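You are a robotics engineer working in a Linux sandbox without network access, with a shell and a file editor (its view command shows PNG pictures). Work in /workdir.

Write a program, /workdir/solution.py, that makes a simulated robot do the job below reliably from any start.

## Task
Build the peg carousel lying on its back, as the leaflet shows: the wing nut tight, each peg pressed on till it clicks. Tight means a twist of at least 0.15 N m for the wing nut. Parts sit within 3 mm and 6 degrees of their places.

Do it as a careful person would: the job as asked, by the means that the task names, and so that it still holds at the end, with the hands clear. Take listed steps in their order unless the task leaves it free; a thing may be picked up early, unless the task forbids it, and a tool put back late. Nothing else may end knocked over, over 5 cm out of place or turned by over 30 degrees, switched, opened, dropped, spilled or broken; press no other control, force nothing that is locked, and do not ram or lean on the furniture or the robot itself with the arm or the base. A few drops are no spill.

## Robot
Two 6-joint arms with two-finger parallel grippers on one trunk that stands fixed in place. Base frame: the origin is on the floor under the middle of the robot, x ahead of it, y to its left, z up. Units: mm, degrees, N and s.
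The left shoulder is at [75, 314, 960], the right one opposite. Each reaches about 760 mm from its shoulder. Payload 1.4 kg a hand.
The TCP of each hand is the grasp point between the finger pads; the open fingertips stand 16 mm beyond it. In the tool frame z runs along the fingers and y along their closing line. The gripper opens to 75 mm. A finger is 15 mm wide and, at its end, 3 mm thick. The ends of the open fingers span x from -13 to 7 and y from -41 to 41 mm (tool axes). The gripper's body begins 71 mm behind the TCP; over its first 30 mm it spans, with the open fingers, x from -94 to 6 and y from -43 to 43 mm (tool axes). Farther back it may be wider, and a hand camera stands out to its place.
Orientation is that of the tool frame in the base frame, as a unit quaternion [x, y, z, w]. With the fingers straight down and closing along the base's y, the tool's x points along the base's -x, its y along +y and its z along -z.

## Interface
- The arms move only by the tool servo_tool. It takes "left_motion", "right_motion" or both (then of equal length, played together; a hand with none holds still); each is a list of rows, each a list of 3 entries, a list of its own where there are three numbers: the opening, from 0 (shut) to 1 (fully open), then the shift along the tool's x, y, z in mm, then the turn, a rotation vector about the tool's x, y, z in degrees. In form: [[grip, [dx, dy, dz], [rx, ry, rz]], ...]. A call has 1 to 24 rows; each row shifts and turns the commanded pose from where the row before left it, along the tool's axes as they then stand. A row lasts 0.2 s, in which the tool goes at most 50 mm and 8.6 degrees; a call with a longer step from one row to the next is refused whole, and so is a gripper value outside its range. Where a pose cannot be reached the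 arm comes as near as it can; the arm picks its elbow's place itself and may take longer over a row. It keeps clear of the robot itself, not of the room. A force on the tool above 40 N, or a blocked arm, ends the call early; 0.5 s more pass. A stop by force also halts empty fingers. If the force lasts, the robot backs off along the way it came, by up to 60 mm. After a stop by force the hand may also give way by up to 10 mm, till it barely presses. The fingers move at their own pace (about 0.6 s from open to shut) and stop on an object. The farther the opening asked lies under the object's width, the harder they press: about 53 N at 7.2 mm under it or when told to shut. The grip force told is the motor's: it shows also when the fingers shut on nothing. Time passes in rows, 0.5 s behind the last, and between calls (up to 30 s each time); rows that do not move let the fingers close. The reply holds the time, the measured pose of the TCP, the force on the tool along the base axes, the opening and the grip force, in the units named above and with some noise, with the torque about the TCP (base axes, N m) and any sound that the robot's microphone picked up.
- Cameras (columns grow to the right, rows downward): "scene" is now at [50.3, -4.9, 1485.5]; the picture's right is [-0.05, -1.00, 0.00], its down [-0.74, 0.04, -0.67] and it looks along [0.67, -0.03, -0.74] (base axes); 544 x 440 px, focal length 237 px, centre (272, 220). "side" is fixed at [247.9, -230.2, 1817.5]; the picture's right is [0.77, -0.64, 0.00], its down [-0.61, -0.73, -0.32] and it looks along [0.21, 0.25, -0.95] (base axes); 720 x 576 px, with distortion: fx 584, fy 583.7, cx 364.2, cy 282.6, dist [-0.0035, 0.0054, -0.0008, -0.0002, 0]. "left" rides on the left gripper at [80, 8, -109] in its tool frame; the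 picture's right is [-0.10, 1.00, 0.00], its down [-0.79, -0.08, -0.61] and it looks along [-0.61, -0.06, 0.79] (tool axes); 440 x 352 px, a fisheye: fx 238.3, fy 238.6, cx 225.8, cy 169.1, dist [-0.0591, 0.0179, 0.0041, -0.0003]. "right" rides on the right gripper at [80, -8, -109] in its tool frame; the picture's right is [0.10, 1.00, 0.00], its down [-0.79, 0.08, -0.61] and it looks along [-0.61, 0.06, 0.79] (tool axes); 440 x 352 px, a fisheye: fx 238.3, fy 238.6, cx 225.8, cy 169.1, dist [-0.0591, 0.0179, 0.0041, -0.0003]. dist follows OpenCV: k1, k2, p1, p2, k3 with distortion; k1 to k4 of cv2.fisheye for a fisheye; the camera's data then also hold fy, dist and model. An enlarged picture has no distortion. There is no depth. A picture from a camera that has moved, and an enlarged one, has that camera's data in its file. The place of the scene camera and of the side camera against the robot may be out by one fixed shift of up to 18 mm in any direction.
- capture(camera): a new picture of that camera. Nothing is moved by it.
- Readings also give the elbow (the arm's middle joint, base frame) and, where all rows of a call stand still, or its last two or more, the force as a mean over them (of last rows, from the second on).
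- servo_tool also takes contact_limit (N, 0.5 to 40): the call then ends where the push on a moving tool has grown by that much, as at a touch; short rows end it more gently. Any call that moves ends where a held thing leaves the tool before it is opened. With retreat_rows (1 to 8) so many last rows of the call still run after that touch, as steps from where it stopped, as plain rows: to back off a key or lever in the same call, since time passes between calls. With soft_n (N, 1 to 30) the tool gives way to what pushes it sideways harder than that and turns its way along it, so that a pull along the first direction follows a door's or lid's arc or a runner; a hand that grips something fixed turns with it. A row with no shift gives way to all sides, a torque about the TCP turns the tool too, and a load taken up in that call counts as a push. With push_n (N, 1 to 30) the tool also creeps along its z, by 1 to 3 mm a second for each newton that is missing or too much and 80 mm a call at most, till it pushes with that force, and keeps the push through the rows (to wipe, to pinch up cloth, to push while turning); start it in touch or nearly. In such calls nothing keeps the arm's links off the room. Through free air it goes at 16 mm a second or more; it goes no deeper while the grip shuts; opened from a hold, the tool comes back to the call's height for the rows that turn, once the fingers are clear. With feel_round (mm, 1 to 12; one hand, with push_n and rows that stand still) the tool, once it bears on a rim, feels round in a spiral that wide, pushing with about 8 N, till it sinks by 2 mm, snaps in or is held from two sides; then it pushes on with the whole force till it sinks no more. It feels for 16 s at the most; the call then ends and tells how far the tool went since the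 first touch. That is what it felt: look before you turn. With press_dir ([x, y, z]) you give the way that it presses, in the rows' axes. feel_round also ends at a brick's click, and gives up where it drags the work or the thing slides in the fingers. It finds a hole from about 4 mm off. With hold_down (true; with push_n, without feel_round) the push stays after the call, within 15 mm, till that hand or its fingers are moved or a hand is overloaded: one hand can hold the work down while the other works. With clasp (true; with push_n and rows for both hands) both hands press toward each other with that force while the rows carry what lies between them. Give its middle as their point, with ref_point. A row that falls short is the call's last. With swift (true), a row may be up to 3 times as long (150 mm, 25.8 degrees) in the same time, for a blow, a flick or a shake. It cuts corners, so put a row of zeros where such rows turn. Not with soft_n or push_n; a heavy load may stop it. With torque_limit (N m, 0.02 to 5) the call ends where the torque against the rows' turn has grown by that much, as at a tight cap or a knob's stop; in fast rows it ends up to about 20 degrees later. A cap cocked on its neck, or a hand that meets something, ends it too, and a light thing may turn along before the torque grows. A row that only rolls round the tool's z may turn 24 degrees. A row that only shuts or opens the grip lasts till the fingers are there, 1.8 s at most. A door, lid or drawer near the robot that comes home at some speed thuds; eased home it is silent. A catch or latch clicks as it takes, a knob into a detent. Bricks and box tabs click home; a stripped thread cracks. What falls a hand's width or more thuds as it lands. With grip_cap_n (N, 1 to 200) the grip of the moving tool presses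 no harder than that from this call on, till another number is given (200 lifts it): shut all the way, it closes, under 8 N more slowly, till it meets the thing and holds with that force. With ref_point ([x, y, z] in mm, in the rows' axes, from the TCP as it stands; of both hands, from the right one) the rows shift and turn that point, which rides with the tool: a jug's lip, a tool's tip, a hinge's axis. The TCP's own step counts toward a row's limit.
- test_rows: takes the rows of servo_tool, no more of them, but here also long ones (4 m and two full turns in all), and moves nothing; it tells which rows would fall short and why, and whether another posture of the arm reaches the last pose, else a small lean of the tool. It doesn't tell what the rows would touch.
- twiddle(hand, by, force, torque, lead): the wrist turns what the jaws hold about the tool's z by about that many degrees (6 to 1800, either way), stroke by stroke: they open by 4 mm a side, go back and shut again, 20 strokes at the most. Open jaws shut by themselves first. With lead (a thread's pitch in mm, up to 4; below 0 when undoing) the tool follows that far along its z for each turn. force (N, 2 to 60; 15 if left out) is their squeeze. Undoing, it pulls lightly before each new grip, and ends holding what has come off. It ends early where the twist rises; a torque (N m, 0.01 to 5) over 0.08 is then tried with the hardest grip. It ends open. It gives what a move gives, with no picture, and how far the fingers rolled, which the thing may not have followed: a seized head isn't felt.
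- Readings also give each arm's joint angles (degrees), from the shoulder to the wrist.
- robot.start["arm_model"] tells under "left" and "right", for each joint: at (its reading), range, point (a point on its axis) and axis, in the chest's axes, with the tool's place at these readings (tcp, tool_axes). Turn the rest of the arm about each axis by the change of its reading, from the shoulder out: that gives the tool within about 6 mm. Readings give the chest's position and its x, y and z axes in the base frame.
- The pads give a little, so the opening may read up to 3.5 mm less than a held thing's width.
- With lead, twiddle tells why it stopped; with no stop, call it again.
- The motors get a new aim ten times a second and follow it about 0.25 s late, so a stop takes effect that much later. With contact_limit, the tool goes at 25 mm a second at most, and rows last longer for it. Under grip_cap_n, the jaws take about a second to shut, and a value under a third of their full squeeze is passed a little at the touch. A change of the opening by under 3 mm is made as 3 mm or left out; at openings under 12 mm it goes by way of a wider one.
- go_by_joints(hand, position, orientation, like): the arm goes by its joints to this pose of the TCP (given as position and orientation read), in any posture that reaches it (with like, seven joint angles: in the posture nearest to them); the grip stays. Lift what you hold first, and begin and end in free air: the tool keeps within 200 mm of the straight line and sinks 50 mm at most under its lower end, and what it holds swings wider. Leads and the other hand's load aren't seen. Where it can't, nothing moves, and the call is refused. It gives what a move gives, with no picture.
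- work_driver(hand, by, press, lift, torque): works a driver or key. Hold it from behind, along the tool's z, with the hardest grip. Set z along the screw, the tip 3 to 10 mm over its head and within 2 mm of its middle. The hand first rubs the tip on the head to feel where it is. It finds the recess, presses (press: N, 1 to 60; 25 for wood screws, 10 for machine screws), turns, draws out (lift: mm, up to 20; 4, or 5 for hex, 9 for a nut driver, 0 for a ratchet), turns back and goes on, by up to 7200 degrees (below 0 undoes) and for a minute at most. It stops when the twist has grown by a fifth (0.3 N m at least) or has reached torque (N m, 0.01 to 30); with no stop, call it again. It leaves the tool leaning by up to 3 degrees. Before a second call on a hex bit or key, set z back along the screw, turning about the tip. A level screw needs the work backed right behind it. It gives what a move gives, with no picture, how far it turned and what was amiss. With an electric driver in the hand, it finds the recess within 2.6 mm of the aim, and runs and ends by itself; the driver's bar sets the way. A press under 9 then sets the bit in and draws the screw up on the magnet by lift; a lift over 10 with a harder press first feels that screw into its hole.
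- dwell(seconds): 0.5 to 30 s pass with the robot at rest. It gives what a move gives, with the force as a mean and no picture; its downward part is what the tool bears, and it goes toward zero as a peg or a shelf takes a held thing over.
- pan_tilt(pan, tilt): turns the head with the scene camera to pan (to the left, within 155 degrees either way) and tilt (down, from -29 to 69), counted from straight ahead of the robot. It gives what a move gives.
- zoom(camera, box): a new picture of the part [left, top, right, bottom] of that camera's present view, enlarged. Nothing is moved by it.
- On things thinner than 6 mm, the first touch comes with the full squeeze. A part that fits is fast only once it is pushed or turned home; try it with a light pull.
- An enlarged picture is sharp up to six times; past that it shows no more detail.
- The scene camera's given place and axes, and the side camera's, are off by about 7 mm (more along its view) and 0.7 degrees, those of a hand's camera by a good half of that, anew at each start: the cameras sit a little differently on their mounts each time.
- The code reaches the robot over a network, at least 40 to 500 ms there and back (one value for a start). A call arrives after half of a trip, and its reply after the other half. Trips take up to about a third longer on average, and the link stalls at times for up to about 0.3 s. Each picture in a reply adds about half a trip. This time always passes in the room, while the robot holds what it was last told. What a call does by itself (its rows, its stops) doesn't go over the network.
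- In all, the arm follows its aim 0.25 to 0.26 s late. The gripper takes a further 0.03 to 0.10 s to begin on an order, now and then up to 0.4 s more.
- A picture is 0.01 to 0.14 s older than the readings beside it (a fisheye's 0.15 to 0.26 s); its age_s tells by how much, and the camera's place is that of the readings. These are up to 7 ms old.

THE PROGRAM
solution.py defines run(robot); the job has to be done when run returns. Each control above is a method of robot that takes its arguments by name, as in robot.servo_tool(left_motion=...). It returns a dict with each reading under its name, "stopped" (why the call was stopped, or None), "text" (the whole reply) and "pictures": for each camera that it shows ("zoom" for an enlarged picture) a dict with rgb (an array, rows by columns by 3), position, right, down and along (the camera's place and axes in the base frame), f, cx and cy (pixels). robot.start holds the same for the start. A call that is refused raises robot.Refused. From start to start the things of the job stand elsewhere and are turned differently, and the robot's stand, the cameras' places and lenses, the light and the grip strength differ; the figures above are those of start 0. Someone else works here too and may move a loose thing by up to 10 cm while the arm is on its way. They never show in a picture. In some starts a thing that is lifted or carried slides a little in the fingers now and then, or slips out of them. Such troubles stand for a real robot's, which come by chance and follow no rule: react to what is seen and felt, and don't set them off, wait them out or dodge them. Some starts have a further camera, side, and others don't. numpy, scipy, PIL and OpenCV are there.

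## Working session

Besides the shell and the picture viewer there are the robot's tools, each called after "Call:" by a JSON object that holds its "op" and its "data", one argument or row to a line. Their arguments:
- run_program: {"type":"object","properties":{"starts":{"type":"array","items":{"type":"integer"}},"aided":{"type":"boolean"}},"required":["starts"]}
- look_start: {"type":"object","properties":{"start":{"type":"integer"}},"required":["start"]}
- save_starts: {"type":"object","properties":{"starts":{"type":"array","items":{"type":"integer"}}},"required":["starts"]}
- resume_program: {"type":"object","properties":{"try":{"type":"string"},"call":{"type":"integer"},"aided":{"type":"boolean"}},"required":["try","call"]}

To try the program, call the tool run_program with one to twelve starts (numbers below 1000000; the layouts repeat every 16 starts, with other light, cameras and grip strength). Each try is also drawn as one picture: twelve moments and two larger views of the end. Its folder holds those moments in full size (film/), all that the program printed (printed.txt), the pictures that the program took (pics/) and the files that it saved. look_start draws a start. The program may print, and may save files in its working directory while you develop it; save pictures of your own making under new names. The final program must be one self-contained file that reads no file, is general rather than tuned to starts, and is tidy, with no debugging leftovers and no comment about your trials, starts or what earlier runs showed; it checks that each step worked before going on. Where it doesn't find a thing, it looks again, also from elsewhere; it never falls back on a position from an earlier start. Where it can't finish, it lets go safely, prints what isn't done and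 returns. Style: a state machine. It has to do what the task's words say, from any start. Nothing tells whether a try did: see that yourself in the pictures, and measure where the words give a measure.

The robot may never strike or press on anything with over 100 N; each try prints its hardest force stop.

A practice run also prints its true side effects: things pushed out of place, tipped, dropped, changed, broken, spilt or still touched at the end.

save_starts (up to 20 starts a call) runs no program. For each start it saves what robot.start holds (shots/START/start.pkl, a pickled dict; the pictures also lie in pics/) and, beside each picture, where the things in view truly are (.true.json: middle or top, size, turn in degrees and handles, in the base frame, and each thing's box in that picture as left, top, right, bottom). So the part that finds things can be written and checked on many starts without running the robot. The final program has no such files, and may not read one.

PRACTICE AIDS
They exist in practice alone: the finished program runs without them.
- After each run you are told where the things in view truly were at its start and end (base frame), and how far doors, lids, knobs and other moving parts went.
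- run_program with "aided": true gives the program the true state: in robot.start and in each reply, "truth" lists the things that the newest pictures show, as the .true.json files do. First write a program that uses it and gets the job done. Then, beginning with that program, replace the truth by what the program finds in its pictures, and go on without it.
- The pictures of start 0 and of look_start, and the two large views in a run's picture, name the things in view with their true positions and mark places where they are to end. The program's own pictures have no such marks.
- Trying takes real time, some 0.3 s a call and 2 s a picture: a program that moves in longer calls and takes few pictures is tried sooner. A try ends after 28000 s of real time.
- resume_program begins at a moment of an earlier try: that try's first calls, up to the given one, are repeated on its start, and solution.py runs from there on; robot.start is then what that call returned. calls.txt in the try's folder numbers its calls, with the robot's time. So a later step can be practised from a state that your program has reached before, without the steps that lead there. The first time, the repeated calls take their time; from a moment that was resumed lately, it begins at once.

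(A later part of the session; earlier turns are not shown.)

Call:
{"op": "run_program", "data": {
  "starts": [199,200,201,202,203,204,205,206,207,208,212,214]
}}

```text
start 199: the program ran to its end; ended at 1729 s after 1057 calls; force stops 0; side effects: none; picture: runs/065_start199/film.png
truly, at the start (base frame, mm): carousel hub middle [427.0, -163.0, 761.0], turned 138.0 degrees; carousel arm middle [271.0, 167.0, 758.0], turned -97.0 degrees; carousel arm middle [314.0, 162.0, 758.0], turned -97.0 degrees; carousel arm middle [357.0, 157.0, 758.0], turned -97.0 degrees; carousel arm middle [400.0, 152.0, 758.0], turned -97.0 degrees; carousel arm middle [442.0, 146.0, 758.0], turned -97.0 degrees; carousel arm middle [485.0, 141.0, 758.0], turned -97.0 degrees; locking disc middle [450.0, -370.0, 749.0], turned -90.0 degrees; swivel peg middle [290.0, -345.0, 781.0], turned -90.0 degrees; swivel peg middle [290.0, -420.0, 781.0], turned -90.0 degrees; swivel peg middle [290.0, -495.0, 781.0], turned -90.0 degrees; swivel peg middle [360.0, -345.0, 781.0], turned -90.0 degrees; swivel peg middle [360.0, -420.0, 781.0], turned -90.0 degrees; swivel peg middle [360.0, -495.0, 781.0], turned -90.0 degrees; wing nut middle [450.0, -475.0, 755.0], turned -90.0 degrees; arm tray middle [378.0, 154.0, 746.0], turned -97.0 degrees
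truly, at the end (base frame, mm): carousel hub middle [323.0, -151.0, 761.0], turned 118.0 degrees; carousel arm middle [424.0, -135.0, 754.0], turned -2.0 degrees; carousel arm middle [322.0, -72.0, 754.0], turned 118.0 degrees; carousel arm middle [319.0, -192.0, 754.0], turned -122.0 degrees; carousel arm middle [286.0, -132.0, 754.0], turned 179.0 degrees; carousel arm middle [392.0, -74.0, 754.0], turned 58.0 degrees; carousel arm middle [387.0, -194.0, 754.0], turned -62.0 degrees; locking disc middle [355.0, -133.0, 763.0], turned 178.0 degrees; swivel peg middle [294.0, -232.0, 795.0], turned 59.0 degrees; swivel peg middle [471.0, -136.0, 795.0], turned -2.0 degrees; swivel peg middle [300.0, -31.0, 795.0], turned 118.0 degrees; swivel peg middle [416.0, -34.0, 795.0], turned 58.0 degrees; swivel peg middle [409.0, -235.0, 795.0], turned -62.0 degrees; swivel peg middle [239.0, -131.0, 795.0], turned -1.0 degrees; wing nut middle [355.0, -133.0, 779.0], turned -43.0 degrees; peg tray middle [376.0, -419.0, 746.0], turned -90.0 degrees
The carousel is built.

start 200: the program ran to its end; ended at 1501 s after 958 calls; force stops 0; side effects: none; picture: runs/065_start200/film.png
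truly, at the start (base frame, mm): carousel hub middle [422.0, 72.0, 761.0], turned 85.0 degrees; carousel arm middle [318.0, 397.0, 758.0], turned -98.0 degrees; carousel arm middle [361.0, 391.0, 758.0], turned -98.0 degrees; carousel arm middle [403.0, 385.0, 758.0], turned -98.0 degrees; carousel arm middle [446.0, 378.0, 758.0], turned -98.0 degrees; carousel arm middle [488.0, 372.0, 758.0], turned -98.0 degrees; carousel arm middle [531.0, 366.0, 758.0], turned -98.0 degrees; locking disc middle [493.0, -170.0, 749.0], turned -93.0 degrees; swivel peg middle [335.0, -138.0, 781.0], turned -93.0 degrees; swivel peg middle [331.0, -213.0, 781.0], turned -93.0 degrees; swivel peg middle [328.0, -288.0, 781.0], turned -93.0 degrees; swivel peg middle [405.0, -141.0, 781.0], turned -93.0 degrees; swivel peg middle [401.0, -216.0, 781.0], turned -93.0 degrees; swivel peg middle [398.0, -291.0, 781.0], turned -93.0 degrees; wing nut middle [489.0, -275.0, 755.0], turned -93.0 degrees; arm tray middle [424.0, 382.0, 746.0], turned -98.0 degrees
truly, at the end (base frame, mm): carousel hub middle [343.0, 33.0, 761.0], turned 148.0 degrees; carousel arm middle [421.0, 28.0, 754.0], turned -32.0 degrees; carousel arm middle [365.0, 134.0, 754.0], turned 88.0 degrees; carousel arm middle [303.0, 101.0, 754.0], turned 149.0 degrees; carousel arm middle [301.0, 32.0, 754.0], turned -153.0 degrees; carousel arm middle [360.0, -5.0, 754.0], turned -92.0 degrees; carousel arm middle [424.0, 97.0, 754.0], turned 28.0 degrees; locking disc middle [363.0, 64.0, 763.0], turned 99.0 degrees; swivel peg middle [465.0, 118.0, 795.0], turned 28.0 degrees; swivel peg middle [260.0, 11.0, 795.0], turned -151.0 degrees; swivel peg middle [358.0, -52.0, 795.0], turned 88.0 degrees; swivel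 peg middle [367.0, 180.0, 795.0], turned -91.0 degrees; swivel peg middle [263.0, 125.0, 795.0], turned 148.0 degrees; swivel peg middle [461.0, 3.0, 795.0], turned 148.0 degrees; wing nut middle [363.0, 64.0, 779.0], turned -8.0 degrees; arm tray middle [424.0, 382.0, 746.0], turned -98.0 degrees
The carousel is built.

start 201: the program ran to its end; ended at 2070 s after 1180 calls; force stops 0; side effects: none; picture: runs/065_start201/film.png
truly, at the start (base frame, mm): carousel hub middle [543.0, -87.0, 761.0], turned 22.0 degrees; carousel arm middle [424.0, 153.0, 758.0], turned -75.0 degrees; carousel arm middle [465.0, 165.0, 758.0], turned -75.0 degrees; carousel arm middle [507.0, 176.0, 758.0], turned -75.0 degrees; carousel arm middle [558.0, 179.0, 758.0], turned -79.0 degrees; carousel arm middle [590.0, 199.0, 758.0], turned -75.0 degrees; carousel arm middle [631.0, 211.0, 758.0], turned -75.0 degrees; locking disc middle [586.0, -301.0, 749.0], turned -86.0 degrees; swivel peg middle [424.0, -288.0, 781.0], turned -86.0 degrees; swivel peg middle [430.0, -363.0, 781.0], turned -86.0 degrees; swivel peg middle [436.0, -438.0, 781.0], turned -86.0 degrees; swivel peg middle [494.0, -283.0, 781.0], turned -86.0 degrees; swivel peg middle [500.0, -357.0, 781.0], turned -86.0 degrees; swivel peg middle [506.0, -432.0, 781.0], turned -86.0 degrees; wing nut middle [594.0, -405.0, 755.0], turned -86.0 degrees; arm tray middle [527.0, 182.0, 746.0], turned -75.0 degrees
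truly, at the end (base frame, mm): carousel hub middle [446.0, -57.0, 761.0], turned 39.0 degrees; carousel arm middle [524.0, -42.0, 754.0], turned 39.0 degrees; carousel arm middle [405.0, -61.0, 754.0], turned 160.0 degrees; carousel arm middle [459.0, -17.0, 754.0], turned 99.0 degrees; carousel arm middle [534.0, -110.0, 754.0], turned -21.0 degrees; carousel arm middle [481.0, -154.0, 754.0], turned -81.0 degrees; carousel arm middle [416.0, -129.0, 754.0], turned -141.0 degrees; locking disc middle [470.0, -86.0, 763.0], turned 7.0 degrees; swivel peg middle [488.0, -200.0, 795.0], turned 100.0 degrees; swivel peg middle [452.0, 29.0, 795.0], turned 99.0 degrees; swivel peg middle [560.0, -13.0, 795.0], turned 39.0 degrees; swivel peg middle [380.0, -159.0, 795.0], turned -140.0 degrees; swivel peg middle [578.0, -127.0, 795.0], turned -21.0 degrees; swivel peg middle [361.0, -45.0, 795.0], turned -20.0 degrees; wing nut middle [470.0, -85.0, 779.0], turned -118.0 degrees; peg tray middle [512.0, -356.0, 746.0], turned -86.0 degrees
The carousel is built.

start 202: the program ran to its end; ended at 1713 s after 1113 calls; force stops 0; side effects: none; picture: runs/065_start202/film.png
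truly, at the start (base frame, mm): carousel hub middle [497.0, 2.0, 761.0], turned -159.0 degrees; carousel arm middle [314.0, 347.0, 758.0], turned -92.0 degrees; carousel arm middle [357.0, 345.0, 758.0], turned -92.0 degrees; carousel arm middle [400.0, 343.0, 758.0], turned -92.0 degrees; carousel arm middle [443.0, 341.0, 758.0], turned -92.0 degrees; carousel arm middle [486.0, 340.0, 758.0], turned -92.0 degrees; carousel arm middle [529.0, 338.0, 758.0], turned -92.0 degrees; locking disc middle [508.0, -220.0, 749.0], turned -93.0 degrees; swivel peg middle [349.0, -186.0, 781.0], turned -93.0 degrees; swivel peg middle [345.0, -261.0, 781.0], turned -93.0 degrees; swivel peg middle [341.0, -336.0, 781.0], turned -93.0 degrees; swivel peg middle [419.0, -190.0, 781.0], turned -93.0 degrees; swivel peg middle [415.0, -265.0, 781.0], turned -93.0 degrees; swivel peg middle [411.0, -340.0, 781.0], turned -93.0 degrees; wing nut middle [502.0, -325.0, 755.0], turned -93.0 degrees; peg tray middle [430.0, -265.0, 746.0], turned -93.0 degrees
truly, at the end (base frame, mm): carousel hub middle [373.0, 67.0, 761.0], turned -31.0 degrees; carousel arm middle [293.0, 3.0, 754.0], turned -151.0 degrees; carousel arm middle [352.0, -33.0, 754.0], turned -92.0 degrees; carousel arm middle [356.0, 105.0, 754.0], turned 88.0 degrees; carousel arm middle [295.0, 72.0, 754.0], turned 148.0 degrees; carousel arm middle [415.0, 68.0, 754.0], turned 28.0 degrees; carousel arm middle [413.0, 0.0, 754.0], turned -32.0 degrees; locking disc middle [353.0, 36.0, 763.0], turned -18.0 degrees; swivel peg middle [358.0, 151.0, 795.0], turned 89.0 degrees; swivel peg middle [351.0, -80.0, 795.0], turned 89.0 degrees; swivel peg middle [456.0, 90.0, 795.0], turned -152.0 degrees; swivel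 peg middle [255.0, 97.0, 795.0], turned -32.0 degrees; swivel peg middle [252.0, -20.0, 795.0], turned 29.0 degrees; swivel peg middle [452.0, -25.0, 795.0], turned 149.0 degrees; wing nut middle [354.0, 36.0, 779.0], turned -11.0 degrees; arm tray middle [422.0, 343.0, 746.0], turned -92.0 degrees
fetch: a part is not where it was seen before
The carousel is built.

start 203: the program ran to its end; ended at 2038 s after 1249 calls; force stops 0; side effects: none; picture: runs/065_start203/film.png
truly, at the start (base frame, mm): carousel hub middle [499.0, -86.0, 761.0], turned 128.0 degrees; carousel arm middle [417.0, 227.0, 758.0], turned -96.0 degrees; carousel arm middle [460.0, 222.0, 758.0], turned -96.0 degrees; carousel arm middle [492.0, 205.0, 758.0], turned 82.0 degrees; carousel arm middle [546.0, 213.0, 758.0], turned -96.0 degrees; carousel arm middle [588.0, 208.0, 758.0], turned -96.0 degrees; carousel arm middle [631.0, 204.0, 758.0], turned -96.0 degrees; locking disc middle [592.0, -306.0, 749.0], turned -90.0 degrees; swivel peg middle [432.0, -282.0, 781.0], turned -90.0 degrees; swivel peg middle [432.0, -357.0, 781.0], turned -90.0 degrees; swivel peg middle [433.0, -432.0, 781.0], turned -90.0 degrees; swivel peg middle [502.0, -281.0, 781.0], turned -90.0 degrees; swivel peg middle [502.0, -356.0, 781.0], turned -90.0 degrees; swivel peg middle [503.0, -431.0, 781.0], turned -90.0 degrees; wing nut middle [593.0, -411.0, 755.0], turned -90.0 degrees; peg tray middle [517.0, -356.0, 746.0], turned -90.0 degrees
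truly, at the end (base frame, mm): carousel hub middle [437.0, -101.0, 761.0], turned 137.0 degrees; carousel arm middle [528.0, -53.0, 754.0], turned 17.0 degrees; carousel arm middle [395.0, -94.0, 754.0], turned -163.0 degrees; carousel arm middle [411.0, -26.0, 754.0], turned 136.0 degrees; carousel arm middle [447.0, -141.0, 754.0], turned -103.0 degrees; carousel arm middle [477.0, -6.0, 754.0], turned 77.0 degrees; carousel arm middle [512.0, -121.0, 754.0], turned -43.0 degrees; locking disc middle [462.0, -74.0, 763.0], turned 124.0 degrees; swivel peg middle [437.0, -187.0, 795.0], turned 77.0 degrees; swivel peg middle [572.0, -40.0, 795.0], turned 18.0 degrees; swivel peg middle [378.0, 6.0, 795.0], turned -43.0 degrees; swivel peg middle [487.0, 39.0, 795.0], turned -101.0 degrees; swivel peg middle [350.0, -108.0, 795.0], turned 18.0 degrees; swivel peg middle [547.0, -153.0, 795.0], turned -42.0 degrees; wing nut middle [462.0, -74.0, 779.0], turned -22.0 degrees; peg tray middle [516.0, -356.0, 746.0], turned -90.0 degrees
The carousel is built.

start 204: the program ran to its end; ended at 2268 s after 1115 calls; force stops 0; side effects: none; picture: runs/065_start204/film.png
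truly, at the start (base frame, mm): carousel hub middle [529.0, -46.0, 761.0], turned -88.0 degrees; carousel arm middle [412.0, 195.0, 758.0], turned -58.0 degrees; carousel arm middle [448.0, 217.0, 758.0], turned -58.0 degrees; carousel arm middle [485.0, 240.0, 758.0], turned -58.0 degrees; carousel arm middle [522.0, 262.0, 758.0], turned -58.0 degrees; carousel arm middle [558.0, 285.0, 758.0], turned -58.0 degrees; carousel arm middle [595.0, 307.0, 758.0], turned -58.0 degrees; locking disc middle [573.0, -270.0, 749.0], turned -96.0 degrees; swivel peg middle [417.0, -228.0, 781.0], turned -96.0 degrees; swivel peg middle [409.0, -303.0, 781.0], turned -96.0 degrees; swivel peg middle [401.0, -377.0, 781.0], turned -96.0 degrees; swivel peg middle [486.0, -235.0, 781.0], turned -96.0 degrees; swivel peg middle [478.0, -310.0, 781.0], turned -96.0 degrees; swivel peg middle [471.0, -385.0, 781.0], turned -96.0 degrees; wing nut middle [562.0, -374.0, 755.0], turned -96.0 degrees; peg tray middle [493.0, -312.0, 746.0], turned -96.0 degrees
truly, at the end (base frame, mm): carousel hub middle [453.0, -18.0, 761.0], turned -61.0 degrees; carousel arm middle [352.0, -35.0, 754.0], turned 179.0 degrees; carousel arm middle [457.0, 24.0, 754.0], turned 59.0 degrees; carousel arm middle [491.0, -37.0, 754.0], turned -1.0 degrees; carousel arm middle [455.0, -96.0, 754.0], turned -60.0 degrees; carousel arm middle [386.0, -96.0, 754.0], turned -120.0 degrees; carousel arm middle [388.0, 24.0, 754.0], turned 119.0 degrees; locking disc middle [421.0, -35.0, 763.0], turned -106.0 degrees; swivel peg middle [478.0, -136.0, 795.0], turned 121.0 degrees; swivel peg middle [365.0, 65.0, 795.0], turned 119.0 degrees; swivel peg middle [480.0, 64.0, 795.0], turned 60.0 degrees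; swivel peg middle [363.0, -137.0, 795.0], turned -120.0 degrees; swivel peg middle [537.0, -38.0, 795.0], turned 179.0 degrees; swivel peg middle [306.0, -35.0, 795.0], turned 179.0 degrees; wing nut middle [421.0, -36.0, 779.0], turned 138.0 degrees; peg tray middle [492.0, -311.0, 746.0], turned -96.0 degrees
The carousel is built.

start 205: the program ran to its end; ended at 1029 s after 540 calls; force stops 0; side effects: none; picture: runs/065_start205/film.png
truly, at the start (base frame, mm): carousel hub middle [436.0, 59.0, 761.0], turned 0.0 degrees; carousel arm middle [316.0, 343.0, 758.0], turned -92.0 degrees; carousel arm middle [359.0, 341.0, 758.0], turned -92.0 degrees; carousel arm middle [402.0, 340.0, 758.0], turned -92.0 degrees; carousel arm middle [445.0, 338.0, 758.0], turned -92.0 degrees; carousel arm middle [488.0, 336.0, 758.0], turned -92.0 degrees; carousel arm middle [531.0, 334.0, 758.0], turned -92.0 degrees; locking disc middle [524.0, -212.0, 749.0], turned -93.0 degrees; swivel peg middle [366.0, -177.0, 781.0], turned -93.0 degrees; swivel peg middle [362.0, -252.0, 781.0], turned -93.0 degrees; swivel peg middle [357.0, -327.0, 781.0], turned -93.0 degrees; swivel peg middle [436.0, -181.0, 781.0], turned -93.0 degrees; swivel peg middle [431.0, -256.0, 781.0], turned -93.0 degrees; swivel peg middle [427.0, -331.0, 781.0], turned -93.0 degrees; wing nut middle [518.0, -316.0, 755.0], turned -93.0 degrees; peg tray middle [446.0, -257.0, 746.0], turned -93.0 degrees
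truly, at the end (base frame, mm): carousel hub middle [375.0, -98.0, 761.0], turned -140.0 degrees; carousel arm middle [342.0, -2.0, 754.0], turned 97.0 degrees; carousel arm middle [418.0, -93.0, 754.0], turned -18.0 degrees; carousel arm middle [287.0, -45.0, 754.0], turned 157.0 degrees; carousel arm middle [463.0, 338.0, 751.0], turned -94.0 degrees; carousel arm middle [365.0, -138.0, 754.0], turned -78.0 degrees; carousel arm middle [300.0, -116.0, 754.0], turned -138.0 degrees; locking disc middle [648.0, -310.0, 749.0], turned -113.0 degrees; swivel peg middle [513.0, -223.0, 781.0], turned -114.0 degrees; swivel peg middle [483.0, -291.0, 781.0], turned -114.0 degrees; swivel peg middle [452.0, -360.0, 781.0], turned -114.0 degrees; swivel peg middle [577.0, -251.0, 781.0], turned -113.0 degrees; swivel peg middle [547.0, -320.0, 781.0], turned -114.0 degrees; swivel peg middle [516.0, -388.0, 781.0], turned -114.0 degrees; wing nut middle [606.0, -406.0, 755.0], turned -114.0 degrees; arm tray middle [431.0, 340.0, 746.0], turned -93.0 degrees
fetch: the fingers have missed the arm
fetch: the fingers have missed the arm
fetch: a part is not where it was seen before
fetch: a part is not where it was seen before
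fetch: a part is not where it was seen before
rearrange: a part is not where it was seen before
fetch: a part is not where it was seen before
fetch: a part is not where it was seen before
Not done: arm, disc, wing nut, peg, peg, peg, peg, peg, peg, tightening the wing nut

start 206: the program ran to its end; ended at 1857 s after 1158 calls; force stops 0; side effects: none; picture: runs/065_start206/film.png
truly, at the start (base frame, mm): carousel hub middle [542.0, -75.0, 761.0], turned 14.0 degrees; carousel arm middle [422.0, 216.0, 758.0], turned -92.0 degrees; carousel arm middle [465.0, 215.0, 758.0], turned -92.0 degrees; carousel arm middle [508.0, 214.0, 758.0], turned -92.0 degrees; carousel arm middle [551.0, 212.0, 758.0], turned -92.0 degrees; carousel arm middle [594.0, 211.0, 758.0], turned -92.0 degrees; carousel arm middle [637.0, 210.0, 758.0], turned -92.0 degrees; locking disc middle [569.0, -306.0, 749.0], turned -81.0 degrees; swivel peg middle [407.0, -305.0, 781.0], turned -81.0 degrees; swivel peg middle [419.0, -379.0, 781.0], turned -81.0 degrees; swivel peg middle [430.0, -453.0, 781.0], turned -81.0 degrees; swivel peg middle [476.0, -295.0, 781.0], turned -81.0 degrees; swivel peg middle [488.0, -369.0, 781.0], turned -81.0 degrees; swivel peg middle [499.0, -443.0, 781.0], turned -81.0 degrees; wing nut middle [585.0, -409.0, 755.0], turned -81.0 degrees; arm tray middle [529.0, 213.0, 746.0], turned -92.0 degrees
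truly, at the end (base frame, mm): carousel hub middle [488.0, -60.0, 761.0], turned -60.0 degrees; carousel arm middle [387.0, -78.0, 754.0], turned 180.0 degrees; carousel arm middle [491.0, -19.0, 754.0], turned 59.0 degrees; carousel arm middle [526.0, -78.0, 754.0], turned 0.0 degrees; carousel arm middle [491.0, -138.0, 754.0], turned -60.0 degrees; carousel arm middle [422.0, -138.0, 754.0], turned -120.0 degrees; carousel arm middle [421.0, -19.0, 754.0], turned 120.0 degrees; locking disc middle [456.0, -78.0, 763.0], turned 27.0 degrees; swivel peg middle [340.0, -78.0, 795.0], turned -180.0 degrees; swivel peg middle [572.0, -78.0, 795.0], turned 0.0 degrees; swivel peg middle [514.0, -178.0, 795.0], turned -60.0 degrees; swivel peg middle [515.0, 22.0, 795.0], turned -121.0 degrees; swivel peg middle [399.0, -179.0, 795.0], turned -119.0 degrees; swivel peg middle [397.0, 22.0, 795.0], turned 121.0 degrees; wing nut middle [456.0, -78.0, 779.0], turned 137.0 degrees; peg tray middle [502.0, -366.0, 746.0], turned -81.0 degrees
The carousel is built.

start 207: the program ran to its end; ended at 2219 s after 1342 calls; force stops 0; side effects: none; picture: runs/065_start207/film.png
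truly, at the start (base frame, mm): carousel hub middle [474.0, -80.0, 761.0], turned -160.0 degrees; carousel arm middle [354.0, 178.0, 758.0], turned -92.0 degrees; carousel arm middle [397.0, 177.0, 758.0], turned -92.0 degrees; carousel arm middle [440.0, 175.0, 758.0], turned -92.0 degrees; carousel arm middle [483.0, 174.0, 758.0], turned -92.0 degrees; carousel arm middle [526.0, 173.0, 758.0], turned -92.0 degrees; carousel arm middle [569.0, 172.0, 758.0], turned -92.0 degrees; locking disc middle [550.0, -320.0, 749.0], turned -90.0 degrees; swivel peg middle [390.0, -295.0, 781.0], turned -90.0 degrees; swivel peg middle [390.0, -370.0, 781.0], turned -90.0 degrees; swivel peg middle [390.0, -445.0, 781.0], turned -90.0 degrees; swivel peg middle [460.0, -295.0, 781.0], turned -90.0 degrees; swivel peg middle [460.0, -370.0, 781.0], turned -90.0 degrees; swivel peg middle [460.0, -445.0, 781.0], turned -90.0 degrees; wing nut middle [550.0, -425.0, 755.0], turned -90.0 degrees; arm tray middle [462.0, 175.0, 746.0], turned -92.0 degrees
truly, at the end (base frame, mm): carousel hub middle [428.0, -61.0, 761.0], turned -24.0 degrees; carousel arm middle [357.0, -135.0, 754.0], turned -145.0 degrees; carousel arm middle [407.0, -26.0, 754.0], turned 95.0 degrees; carousel arm middle [470.0, -55.0, 754.0], turned 34.0 degrees; carousel arm middle [476.0, -124.0, 754.0], turned -25.0 degrees; carousel arm middle [420.0, -163.0, 754.0], turned -84.0 degrees; carousel arm middle [351.0, -66.0, 754.0], turned 156.0 degrees; locking disc middle [414.0, -95.0, 763.0], turned -65.0 degrees; swivel peg middle [402.0, 21.0, 795.0], turned -84.0 degrees; swivel peg middle [519.0, -144.0, 795.0], turned -25.0 degrees; swivel peg middle [319.0, -162.0, 795.0], turned 36.0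 degrees; swivel peg middle [425.0, -210.0, 795.0], turned 96.0 degrees; swivel peg middle [508.0, -29.0, 795.0], turned 35.0 degrees; swivel peg middle [308.0, -47.0, 795.0], turned -24.0 degrees; wing nut middle [413.0, -95.0, 779.0], turned -177.0 degrees; peg tray middle [474.0, -369.0, 746.0], turned -90.0 degrees
The carousel is built.

start 208: the program ran to its end; ended at 2066 s after 1178 calls; force stops 0; side effects: none; picture: runs/065_start208/film.png
truly, at the start (base frame, mm): carousel hub middle [474.0, 116.0, 761.0], turned 79.0 degrees; carousel arm middle [414.0, 337.0, 758.0], turned -95.0 degrees; carousel arm middle [457.0, 333.0, 758.0], turned -95.0 degrees; carousel arm middle [500.0, 330.0, 758.0], turned -95.0 degrees; carousel arm middle [543.0, 326.0, 758.0], turned -95.0 degrees; carousel arm middle [586.0, 323.0, 758.0], turned -95.0 degrees; carousel arm middle [629.0, 319.0, 758.0], turned -95.0 degrees; locking disc middle [623.0, -160.0, 749.0], turned -91.0 degrees; swivel peg middle [463.0, -133.0, 781.0], turned -91.0 degrees; swivel peg middle [462.0, -208.0, 781.0], turned -91.0 degrees; swivel peg middle [462.0, -283.0, 781.0], turned -91.0 degrees; swivel peg middle [533.0, -134.0, 781.0], turned -91.0 degrees; swivel peg middle [532.0, -209.0, 781.0], turned -91.0 degrees; swivel peg middle [532.0, -284.0, 781.0], turned -91.0 degrees; wing nut middle [622.0, -265.0, 755.0], turned -91.0 degrees; peg tray middle [547.0, -209.0, 746.0], turned -91.0 degrees
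truly, at the end (base frame, mm): carousel hub middle [396.0, 51.0, 761.0], turned 98.0 degrees; carousel arm middle [497.0, 31.0, 754.0], turned -22.0 degrees; carousel arm middle [423.0, 125.0, 754.0], turned 98.0 degrees; carousel arm middle [378.0, 15.0, 754.0], turned -143.0 degrees; carousel arm middle [369.0, 83.0, 754.0], turned 158.0 degrees; carousel arm middle [487.0, 99.0, 754.0], turned 38.0 degrees; carousel arm middle [442.0, -12.0, 754.0], turned -82.0 degrees; locking disc middle [433.0, 56.0, 763.0], turned 73.0 degrees; swivel peg middle [540.0, 14.0, 795.0], turned -21.0 degrees; swivel peg middle [417.0, 171.0, 795.0], turned 99.0 degrees; swivel peg middle [341.0, -14.0, 795.0], turned 38.0 degrees; swivel peg middle [448.0, -58.0, 795.0], turned -81.0 degrees; swivel peg middle [523.0, 128.0, 795.0], turned 39.0 degrees; swivel peg middle [325.0, 100.0, 795.0], turned -21.0 degrees; wing nut middle [433.0, 56.0, 779.0], turned -68.0 degrees; arm tray middle [522.0, 328.0, 746.0], turned -95.0 degrees
shift_hub: a part is not where it was seen before
The carousel is built.

start 212: the program ran to its end; ended at 2365 s after 1282 calls; force stops 0; side effects: none; picture: runs/065_start212/film.png
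truly, at the start (base frame, mm): carousel hub middle [621.0, -77.0, 761.0], turned -98.0 degrees; carousel arm middle [417.0, 230.0, 758.0], turned -90.0 degrees; carousel arm middle [460.0, 230.0, 758.0], turned -90.0 degrees; carousel arm middle [503.0, 230.0, 758.0], turned -90.0 degrees; carousel arm middle [546.0, 230.0, 758.0], turned -90.0 degrees; carousel arm middle [589.0, 230.0, 758.0], turned -90.0 degrees; carousel arm middle [632.0, 230.0, 758.0], turned -90.0 degrees; locking disc middle [600.0, -320.0, 749.0], turned -90.0 degrees; swivel peg middle [440.0, -295.0, 781.0], turned -90.0 degrees; swivel peg middle [440.0, -370.0, 781.0], turned -90.0 degrees; swivel peg middle [440.0, -445.0, 781.0], turned -90.0 degrees; swivel peg middle [510.0, -295.0, 781.0], turned -90.0 degrees; swivel peg middle [510.0, -370.0, 781.0], turned -90.0 degrees; swivel peg middle [510.0, -445.0, 781.0], turned -90.0 degrees; wing nut middle [600.0, -425.0, 755.0], turned -90.0 degrees; peg tray middle [525.0, -370.0, 746.0], turned -90.0 degrees
truly, at the end (base frame, mm): carousel hub middle [460.0, -31.0, 761.0], turned 2.0 degrees; carousel arm middle [497.0, -127.0, 754.0], turned -59.0 degrees; carousel arm middle [530.0, -66.0, 754.0], turned 2.0 degrees; carousel arm middle [425.0, -9.0, 754.0], turned 122.0 degrees; carousel arm middle [494.0, -7.0, 754.0], turned 62.0 degrees; carousel arm middle [428.0, -129.0, 754.0], turned -119.0 degrees; carousel arm middle [392.0, -70.0, 754.0], turned -178.0 degrees; locking disc middle [461.0, -68.0, 763.0], turned -42.0 degrees; swivel peg middle [400.0, 30.0, 795.0], turned 122.0 degrees; swivel peg middle [346.0, -71.0, 795.0], turned 2.0 degrees; swivel peg middle [405.0, -170.0, 795.0], turned -119.0 degrees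; swivel peg middle [516.0, 34.0, 795.0], turned 61.0 degrees; swivel peg middle [577.0, -64.0, 795.0], turned 2.0 degrees; swivel peg middle [522.0, -167.0, 795.0], turned -57.0 degrees; wing nut middle [461.0, -68.0, 779.0], turned -158.0 degrees; peg tray middle [522.0, -370.0, 746.0], turned -90.0 degrees
align: the hub is not where it was seen before
fetch: a part is not where it was seen before
press: stopped in row 3 (right hand): the arm was blocked; the commanded pose is now the measured one
The carousel is built.

start 214: the program ran to its end; ended at 2105 s after 1189 calls; force stops 0; side effects: none; picture: runs/065_start214/film.png
truly, at the start (base frame, mm): carousel hub middle [584.0, -132.0, 761.0], turned -67.0 degrees; carousel arm middle [415.0, 192.0, 758.0], turned -89.0 degrees; carousel arm middle [458.0, 193.0, 758.0], turned -89.0 degrees; carousel arm middle [501.0, 193.0, 758.0], turned -89.0 degrees; carousel arm middle [544.0, 194.0, 758.0], turned -89.0 degrees; carousel arm middle [587.0, 194.0, 758.0], turned -89.0 degrees; carousel arm middle [630.0, 195.0, 758.0], turned -89.0 degrees; locking disc middle [576.0, -353.0, 749.0], turned -85.0 degrees; swivel peg middle [414.0, -342.0, 781.0], turned -85.0 degrees; swivel peg middle [421.0, -417.0, 781.0], turned -85.0 degrees; swivel peg middle [427.0, -491.0, 781.0], turned -85.0 degrees; swivel peg middle [484.0, -336.0, 781.0], turned -85.0 degrees; swivel peg middle [491.0, -410.0, 781.0], turned -85.0 degrees; swivel peg middle [497.0, -485.0, 781.0], turned -85.0 degrees; wing nut middle [585.0, -457.0, 755.0], turned -85.0 degrees; arm tray middle [523.0, 194.0, 746.0], turned -89.0 degrees
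truly, at the end (base frame, mm): carousel hub middle [493.0, -88.0, 761.0], turned -58.0 degrees; carousel arm middle [393.0, -109.0, 754.0], turned -179.0 degrees; carousel arm middle [495.0, -47.0, 754.0], turned 62.0 degrees; carousel arm middle [532.0, -106.0, 754.0], turned 2.0 degrees; carousel arm middle [429.0, -169.0, 754.0], turned -119.0 degrees; carousel arm middle [499.0, -166.0, 754.0], turned -58.0 degrees; carousel arm middle [426.0, -49.0, 754.0], turned 122.0 degrees; locking disc middle [461.0, -108.0, 763.0], turned -66.0 degrees; swivel peg middle [346.0, -110.0, 795.0], turned 2.0 degrees; swivel peg middle [579.0, -104.0, 795.0], turned 2.0 degrees; swivel peg middle [401.0, -9.0, 795.0], turned -59.0 degrees; swivel peg middle [517.0, -6.0, 795.0], turned 61.0 degrees; swivel peg middle [406.0, -210.0, 795.0], turned -119.0 degrees; swivel peg middle [523.0, -206.0, 795.0], turned -58.0 degrees; wing nut middle [462.0, -108.0, 779.0], turned 139.0 degrees; peg tray middle [505.0, -409.0, 746.0], turned -85.0 degrees
align: the hub is not where it was seen before
align: the arm will not line up
release: the arm is not to be seen on its seat
The carousel is built.
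```

View /workdir/runs/065_start205/film.png

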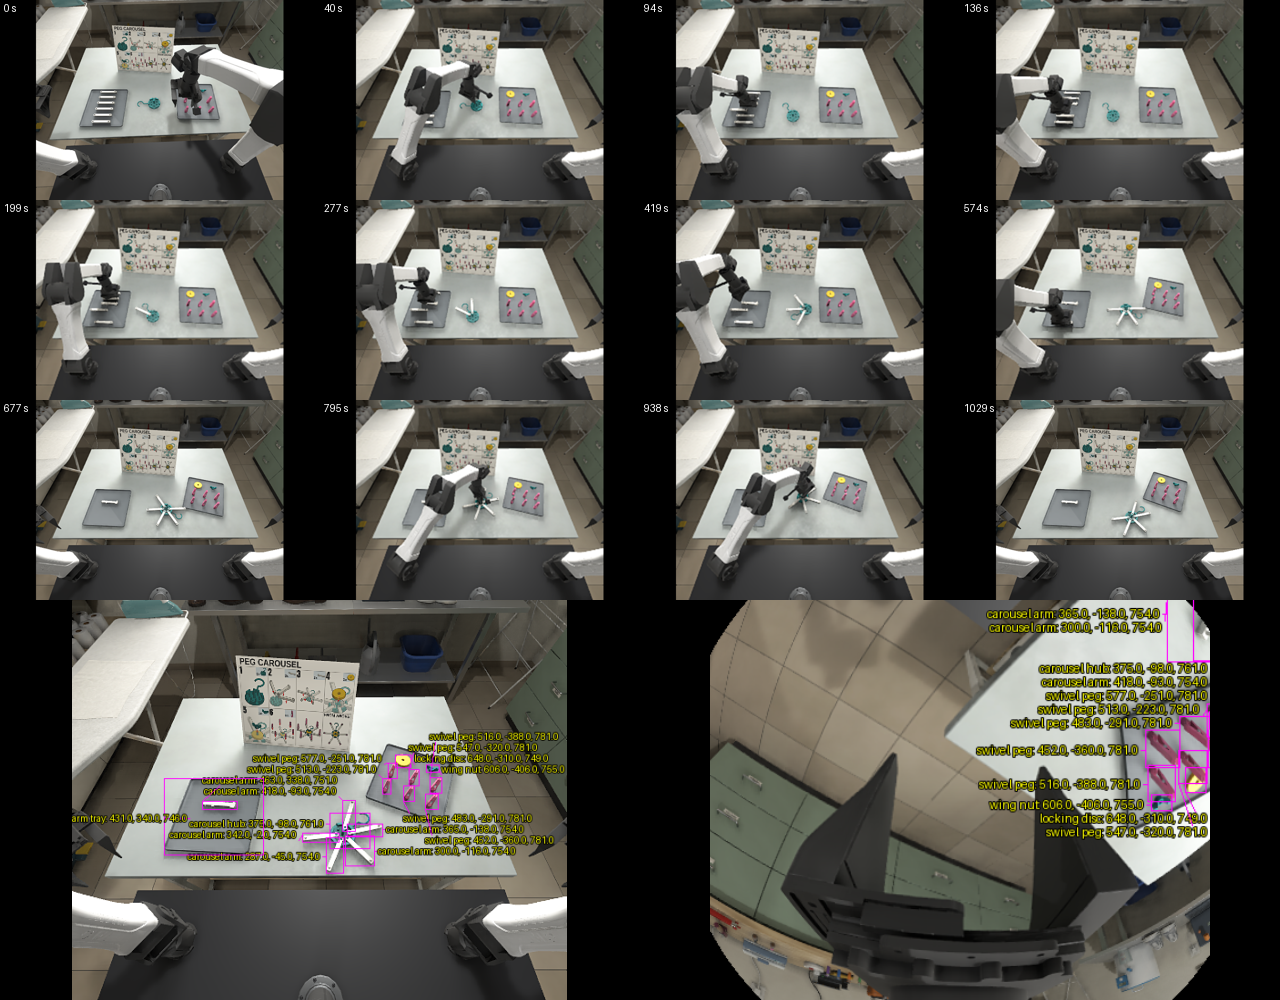

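```bash
cd /workdir && ls runs/065_start205 runs/065_start205/pics | head -30; ls runs/065_start205/pics | wc -l; sed -n 1,12p runs/065_start205/calls.txt | cut -c1-200; cat tools/sheet.py
```

```text
runs/065_start205:
calls.txt
film
film.png
pics
printed.txt
solution.py

runs/065_start205/pics:
000_left.json
000_left.png
000_right.json
000_right.png
000_scene.json
000_scene.png
000_side.json
000_side.png
003_zoom.json
003_zoom.png
006_zoom.json
006_zoom.png
008_scene.json
008_scene.png
009_zoom.json
009_zoom.png
010_zoom.json
010_zoom.png
011_zoom.json
011_zoom.png
012_zoom.json
348
1 5.2 s servo_tool
2 5.6 s zoom
3 11.6 s servo_tool
4 12.0 s zoom
5 13.7 s pan_tilt
6 14.1 s capture
7 14.8 s zoom
8 17.1 s zoom
9 17.7 s zoom
10 18.3 s zoom
11 19.9 s zoom
12 28.7 s servo_tool
import sys,glob
from PIL import Image,ImageDraw
d=glob.glob(f'/workdir/runs/{sys.argv[1]}*')[0]; ids=[a for a in sys.argv[2:] if not a.startswith('-')]
cols=int(([a[2:] for a in sys.argv if a.startswith('-c')] or [4])[0])
ims=[]
for i in ids:
    im=Image.open(glob.glob(f'{d}/pics/{int(i):03d}_*.png')[0]).convert('RGB'); ImageDraw.Draw(im).text((4,4),i,fill=(255,0,0)); ims.append(im)
w=max(i.width for i in ims);h=max(i.height for i in ims)
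M=Image.new('RGB',(w*cols,h*((len(ims)+cols-1)//cols)))
for k,i in enumerate(ims): M.paste(i,(k%cols*w,k//cols*h))
M.save('/workdir/v/a.png')
```

```bash
cd /workdir && awk '$2>380 && $2<700' runs/065_start205/calls.txt | awk '{printf "%s:%s:%s ", $1,$2,substr($4,1,3)}'; echo; ls runs/065_start205/pics | grep png | sed 's/.png//' | tr '\n' ' '; ls runs/065_start205/film
```

```text
196:380.1:ser 197:385.9:ser 198:388.6:ser 199:389.8:go_ 200:390.2:zoo 201:390.8:zoo 202:391.8:zoo 203:394.0:ser 204:395.5:ser 205:397.0:ser 206:398.6:ser 207:400.1:ser 208:401.6:ser 209:402.0:zoo 210:402.7:zoo 211:404.9:ser 212:406.7:ser 213:407.1:zoo 214:407.7:zoo 215:409.2:ser 216:410.7:ser 217:412.6:ser 218:413.1:zoo 219:419.2:ser 220:422.3:ser 221:423.4:go_ 222:423.8:zoo 223:426.1:ser 224:426.5:zoo 225:428.5:ser 226:430.4:ser 227:432.0:ser 228:433.5:ser 229:435.0:ser 230:436.5:ser 231:438.0:ser 232:439.5:ser 233:441.0:ser 234:442.6:ser 235:448.4:ser 236:450.1:ser 237:451.3:go_ 238:451.7:zoo 239:452.4:zoo 240:453.9:zoo 241:456.5:ser 242:458.0:ser 243:459.8:ser 244:461.3:ser 245:462.9:ser 246:464.4:ser 247:465.9:ser 248:467.4:ser 249:469.1:ser 250:470.6:ser 251:472.1:ser 252:473.6:ser 253:475.1:ser 254:476.6:ser 255:477.0:zoo 256:477.7:zoo 257:480.3:ser 258:481.8:ser 259:483.3:ser 260:484.8:ser 261:485.2:zoo 262:485.9:zoo 263:488.2:ser 264:489.8:ser 265:491.3:ser 266:491.7:zoo 267:492.3:zoo 268:495.1:ser 269:497.0:ser 270:497.4:zoo 271:498.1:zoo 272:500.7:ser 273:501.1:zoo 274:501.8:zoo 275:503.6:ser 276:505.1:ser 277:507.2:ser 278:507.6:zoo 279:514.1:ser 280:516.2:ser 281:517.3:go_ 282:517.8:zoo 283:520.1:ser 284:521.6:ser 285:523.7:ser 286:525.3:ser 287:531.0:ser 288:536.7:ser 289:542.4:ser 290:544.9:ser 291:546.0:ser 292:547.5:ser 293:550.1:ser 294:550.5:zoo 295:557.4:ser 296:559.7:ser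 297:560.8:go_ 298:561.2:zoo 299:564.7:ser 300:566.3:ser 301:567.9:ser 302:568.3:zoo 303:569.4:zoo 304:571.4:ser 305:572.9:ser 306:574.4:ser 307:576.3:ser 308:577.8:ser 309:579.4:ser 310:580.9:ser 311:582.4:ser 312:583.9:ser 313:585.4:ser 314:586.9:ser 315:588.5:ser 316:590.0:ser 317:591.7:ser 318:593.2:ser 319:594.7:ser 320:596.2:ser 321:597.8:ser 322:599.3:ser 323:605.1:ser 324:607.5:ser 325:608.6:go_ 326:609.0:zoo 327:609.7:zoo 328:610.7:zoo 329:613.0:ser 330:614.7:ser 331:616.2:ser 332:617.7:ser 333:619.2:ser 334:620.8:ser 335:622.3:ser 336:623.8:ser 337:625.5:ser 338:627.0:ser 339:628.5:ser 340:630.1:ser 341:631.6:ser 342:633.2:ser 343:634.8:ser 344:635.2:zoo 345:635.9:zoo 346:637.7:ser 347:639.3:ser 348:640.8:ser 349:642.3:ser 350:642.7:zoo 351:643.3:zoo 352:645.6:ser 353:648.2:ser 354:648.6:zoo 355:649.2:zoo 356:651.7:ser 357:652.1:zoo 358:652.7:zoo 359:654.2:ser 360:655.7:ser 361:657.8:ser 362:658.2:zoo 363:662.8:ser 364:664.0:go_ 365:664.4:zoo 366:665.4:zoo 367:667.2:ser 368:673.4:ser 369:675.1:ser 370:676.5:pan 371:677.0:cap 372:677.5:zoo 373:679.5:zoo 374:680.2:zoo 375:680.8:zoo 376:682.4:zoo 377:693.7:ser 378:696.4:ser 379:697.5:go_ 380:697.9:zoo 381:699.0:zoo 
000_left 000_right 000_scene 000_side 003_zoom 006_zoom 008_scene 009_zoom 010_zoom 011_zoom 012_zoom 013_zoom 019_zoom 020_zoom 025_zoom 038_zoom 043_zoom 044_zoom 045_zoom 048_zoom 068_scene 069_zoom 070_zoom 071_zoom 072_zoom 073_zoom 079_zoom 080_zoom 084_zoom 087_zoom 097_zoom 098_zoom 099_zoom 105_zoom 106_zoom 110_zoom 111_zoom 115_zoom 120_zoom 122_zoom 131_zoom 132_zoom 133_zoom 136_zoom 137_zoom 142_zoom 143_zoom 146_zoom 147_zoom 148_zoom 155_zoom 156_zoom 159_zoom 160_zoom 165_zoom 169_zoom 172_zoom 186_scene 187_zoom 188_zoom 189_zoom 190_zoom 191_zoom 196_zoom 197_zoom 200_zoom 213_zoom 220_zoom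 221_zoom 224_zoom 226_zoom 235_zoom 236_zoom 237_zoom 245_zoom 246_zoom 249_zoom 250_zoom 254_zoom 259_zoom 261_zoom 276_zoom 277_zoom 278_zoom 294_zoom 295_zoom 300_zoom 301_zoom 306_zoom 307_zoom 310_zoom 311_zoom 313_zoom 314_zoom 318_zoom 323_zoom 336_zoom 340_zoom 344_zoom 345_zoom 370_zoom 371_zoom 372_zoom 388_zoom 389_zoom 395_zoom 396_zoom 399_zoom 400_zoom 402_zoom 403_zoom 407_zoom 410_zoom 411_zoom 417_scene 418_zoom 419_zoom 420_zoom 421_zoom 422_zoom 426_zoom 427_zoom 430_zoom 445_zoom 448_zoom 449_zoom 454_scene 455_zoom 456_zoom 457_zoom 458_zoom 459_zoom 463_zoom 464_zoom 467_zoom 479_zoom 482_zoom 483_zoom 488_scene 489_zoom 490_zoom 491_zoom 492_zoom 493_zoom 497_zoom 498_zoom 501_zoom 515_zoom 518_zoom 519_zoom 524_scene 525_zoom 526_zoom 527_zoom 528_zoom 529_zoom 533_zoom 534_zoom 537_zoom 549_zoom 552_zoom 553_zoom 558_scene 559_zoom 560_zoom 561_zoom 562_zoom 563_zoom 567_zoom 568_zoom 571_zoom 583_zoom 587_zoom 588_zoom 00_0s.png
01_40s.png
02_94s.png
03_136s.png
04_199s.png
05_277s.png
06_419s.png
07_574s.png
08_677s.png
09_795s.png
10_938s.png
11_1029s.png
```

```bash
cd /workdir && cat > /tmp/map.py <<'E'
import sys,glob,os
d='/workdir/runs/'+sys.argv[1]
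calls=[l.split() for l in open(d+'/calls.txt')]
calls=[c for c in calls if c[3] in('zoom','capture')]
pics=sorted({int(os.path.basename(f).split('_')[0]) for f in glob.glob(d+'/pics/*.png')}-{0})
print(len(calls),len(pics))
print(' '.join(f'{c[0]}@{float(c[1]):.0f}={p}' for c,p in zip(calls,pics) if float(sys.argv[2])<float(c[1])<float(sys.argv[3])))
E
python /tmp/map.py 065_start205 300 1030
```

```text
170 170
165@309=196 166@310=197 169@317=200 180@342=213 186@362=220 187@363=221 190@371=224 192@373=226 200@390=235 201@391=236 202@392=237 209@402=245 210@403=246 213@407=249 214@408=250 218@413=254 222@424=259 224@426=261 238@452=276 239@452=277 240@454=278 255@477=294 256@478=295 261@485=300 262@486=301 266@492=306 267@492=307 270@497=310 271@498=311 273@501=313 274@502=314 278@508=318 282@518=323 294@550=336 298@561=340 302@568=344 303@569=345 326@609=370 327@610=371 328@611=372 344@635=388 345@636=389 350@643=395 351@643=396 354@649=399 355@649=400 357@652=402 358@653=403 362@658=407 365@664=410 366@665=411 371@677=417 372@678=418 373@680=419 374@680=420 375@681=421 376@682=422 380@698=426 381@699=427 384@706=430 398@732=445 401@738=448 402@739=449 407@752=454 408@752=455 409@754=456 410@755=457 411@755=458 412@757=459 416@770=463 417@771=464 420@776=467 431@800=479 434@807=482 435@808=483 440@819=488 441@820=489 442@822=490 443@822=491 444@823=492 445@824=493 449@837=497 450@838=498 453@844=501 466@869=515 469@877=518 470@878=519 475@891=524 476@891=525 477@893=526 478@894=527 479@895=528 480@896=529 484@912=533 485@913=534 488@919=537 499@941=549 502@948=552 503@949=553 508@961=558 509@962=559 510@964=560 511@964=561 512@965=562 513@966=563 517@982=567 518@983=568 521@988=571 533@1012=583 536@1018=587 537@1019=588
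```

```bash
cd /workdir && python tools/sheet.py 065_start205 213 220 254 318 323 336 340 344 345 370 410 411 -c4 && python -c "
from PIL import Image
im=Image.open('/workdir/v/a.png'); print(im.size)"
```

```text
(1760, 1320)
```

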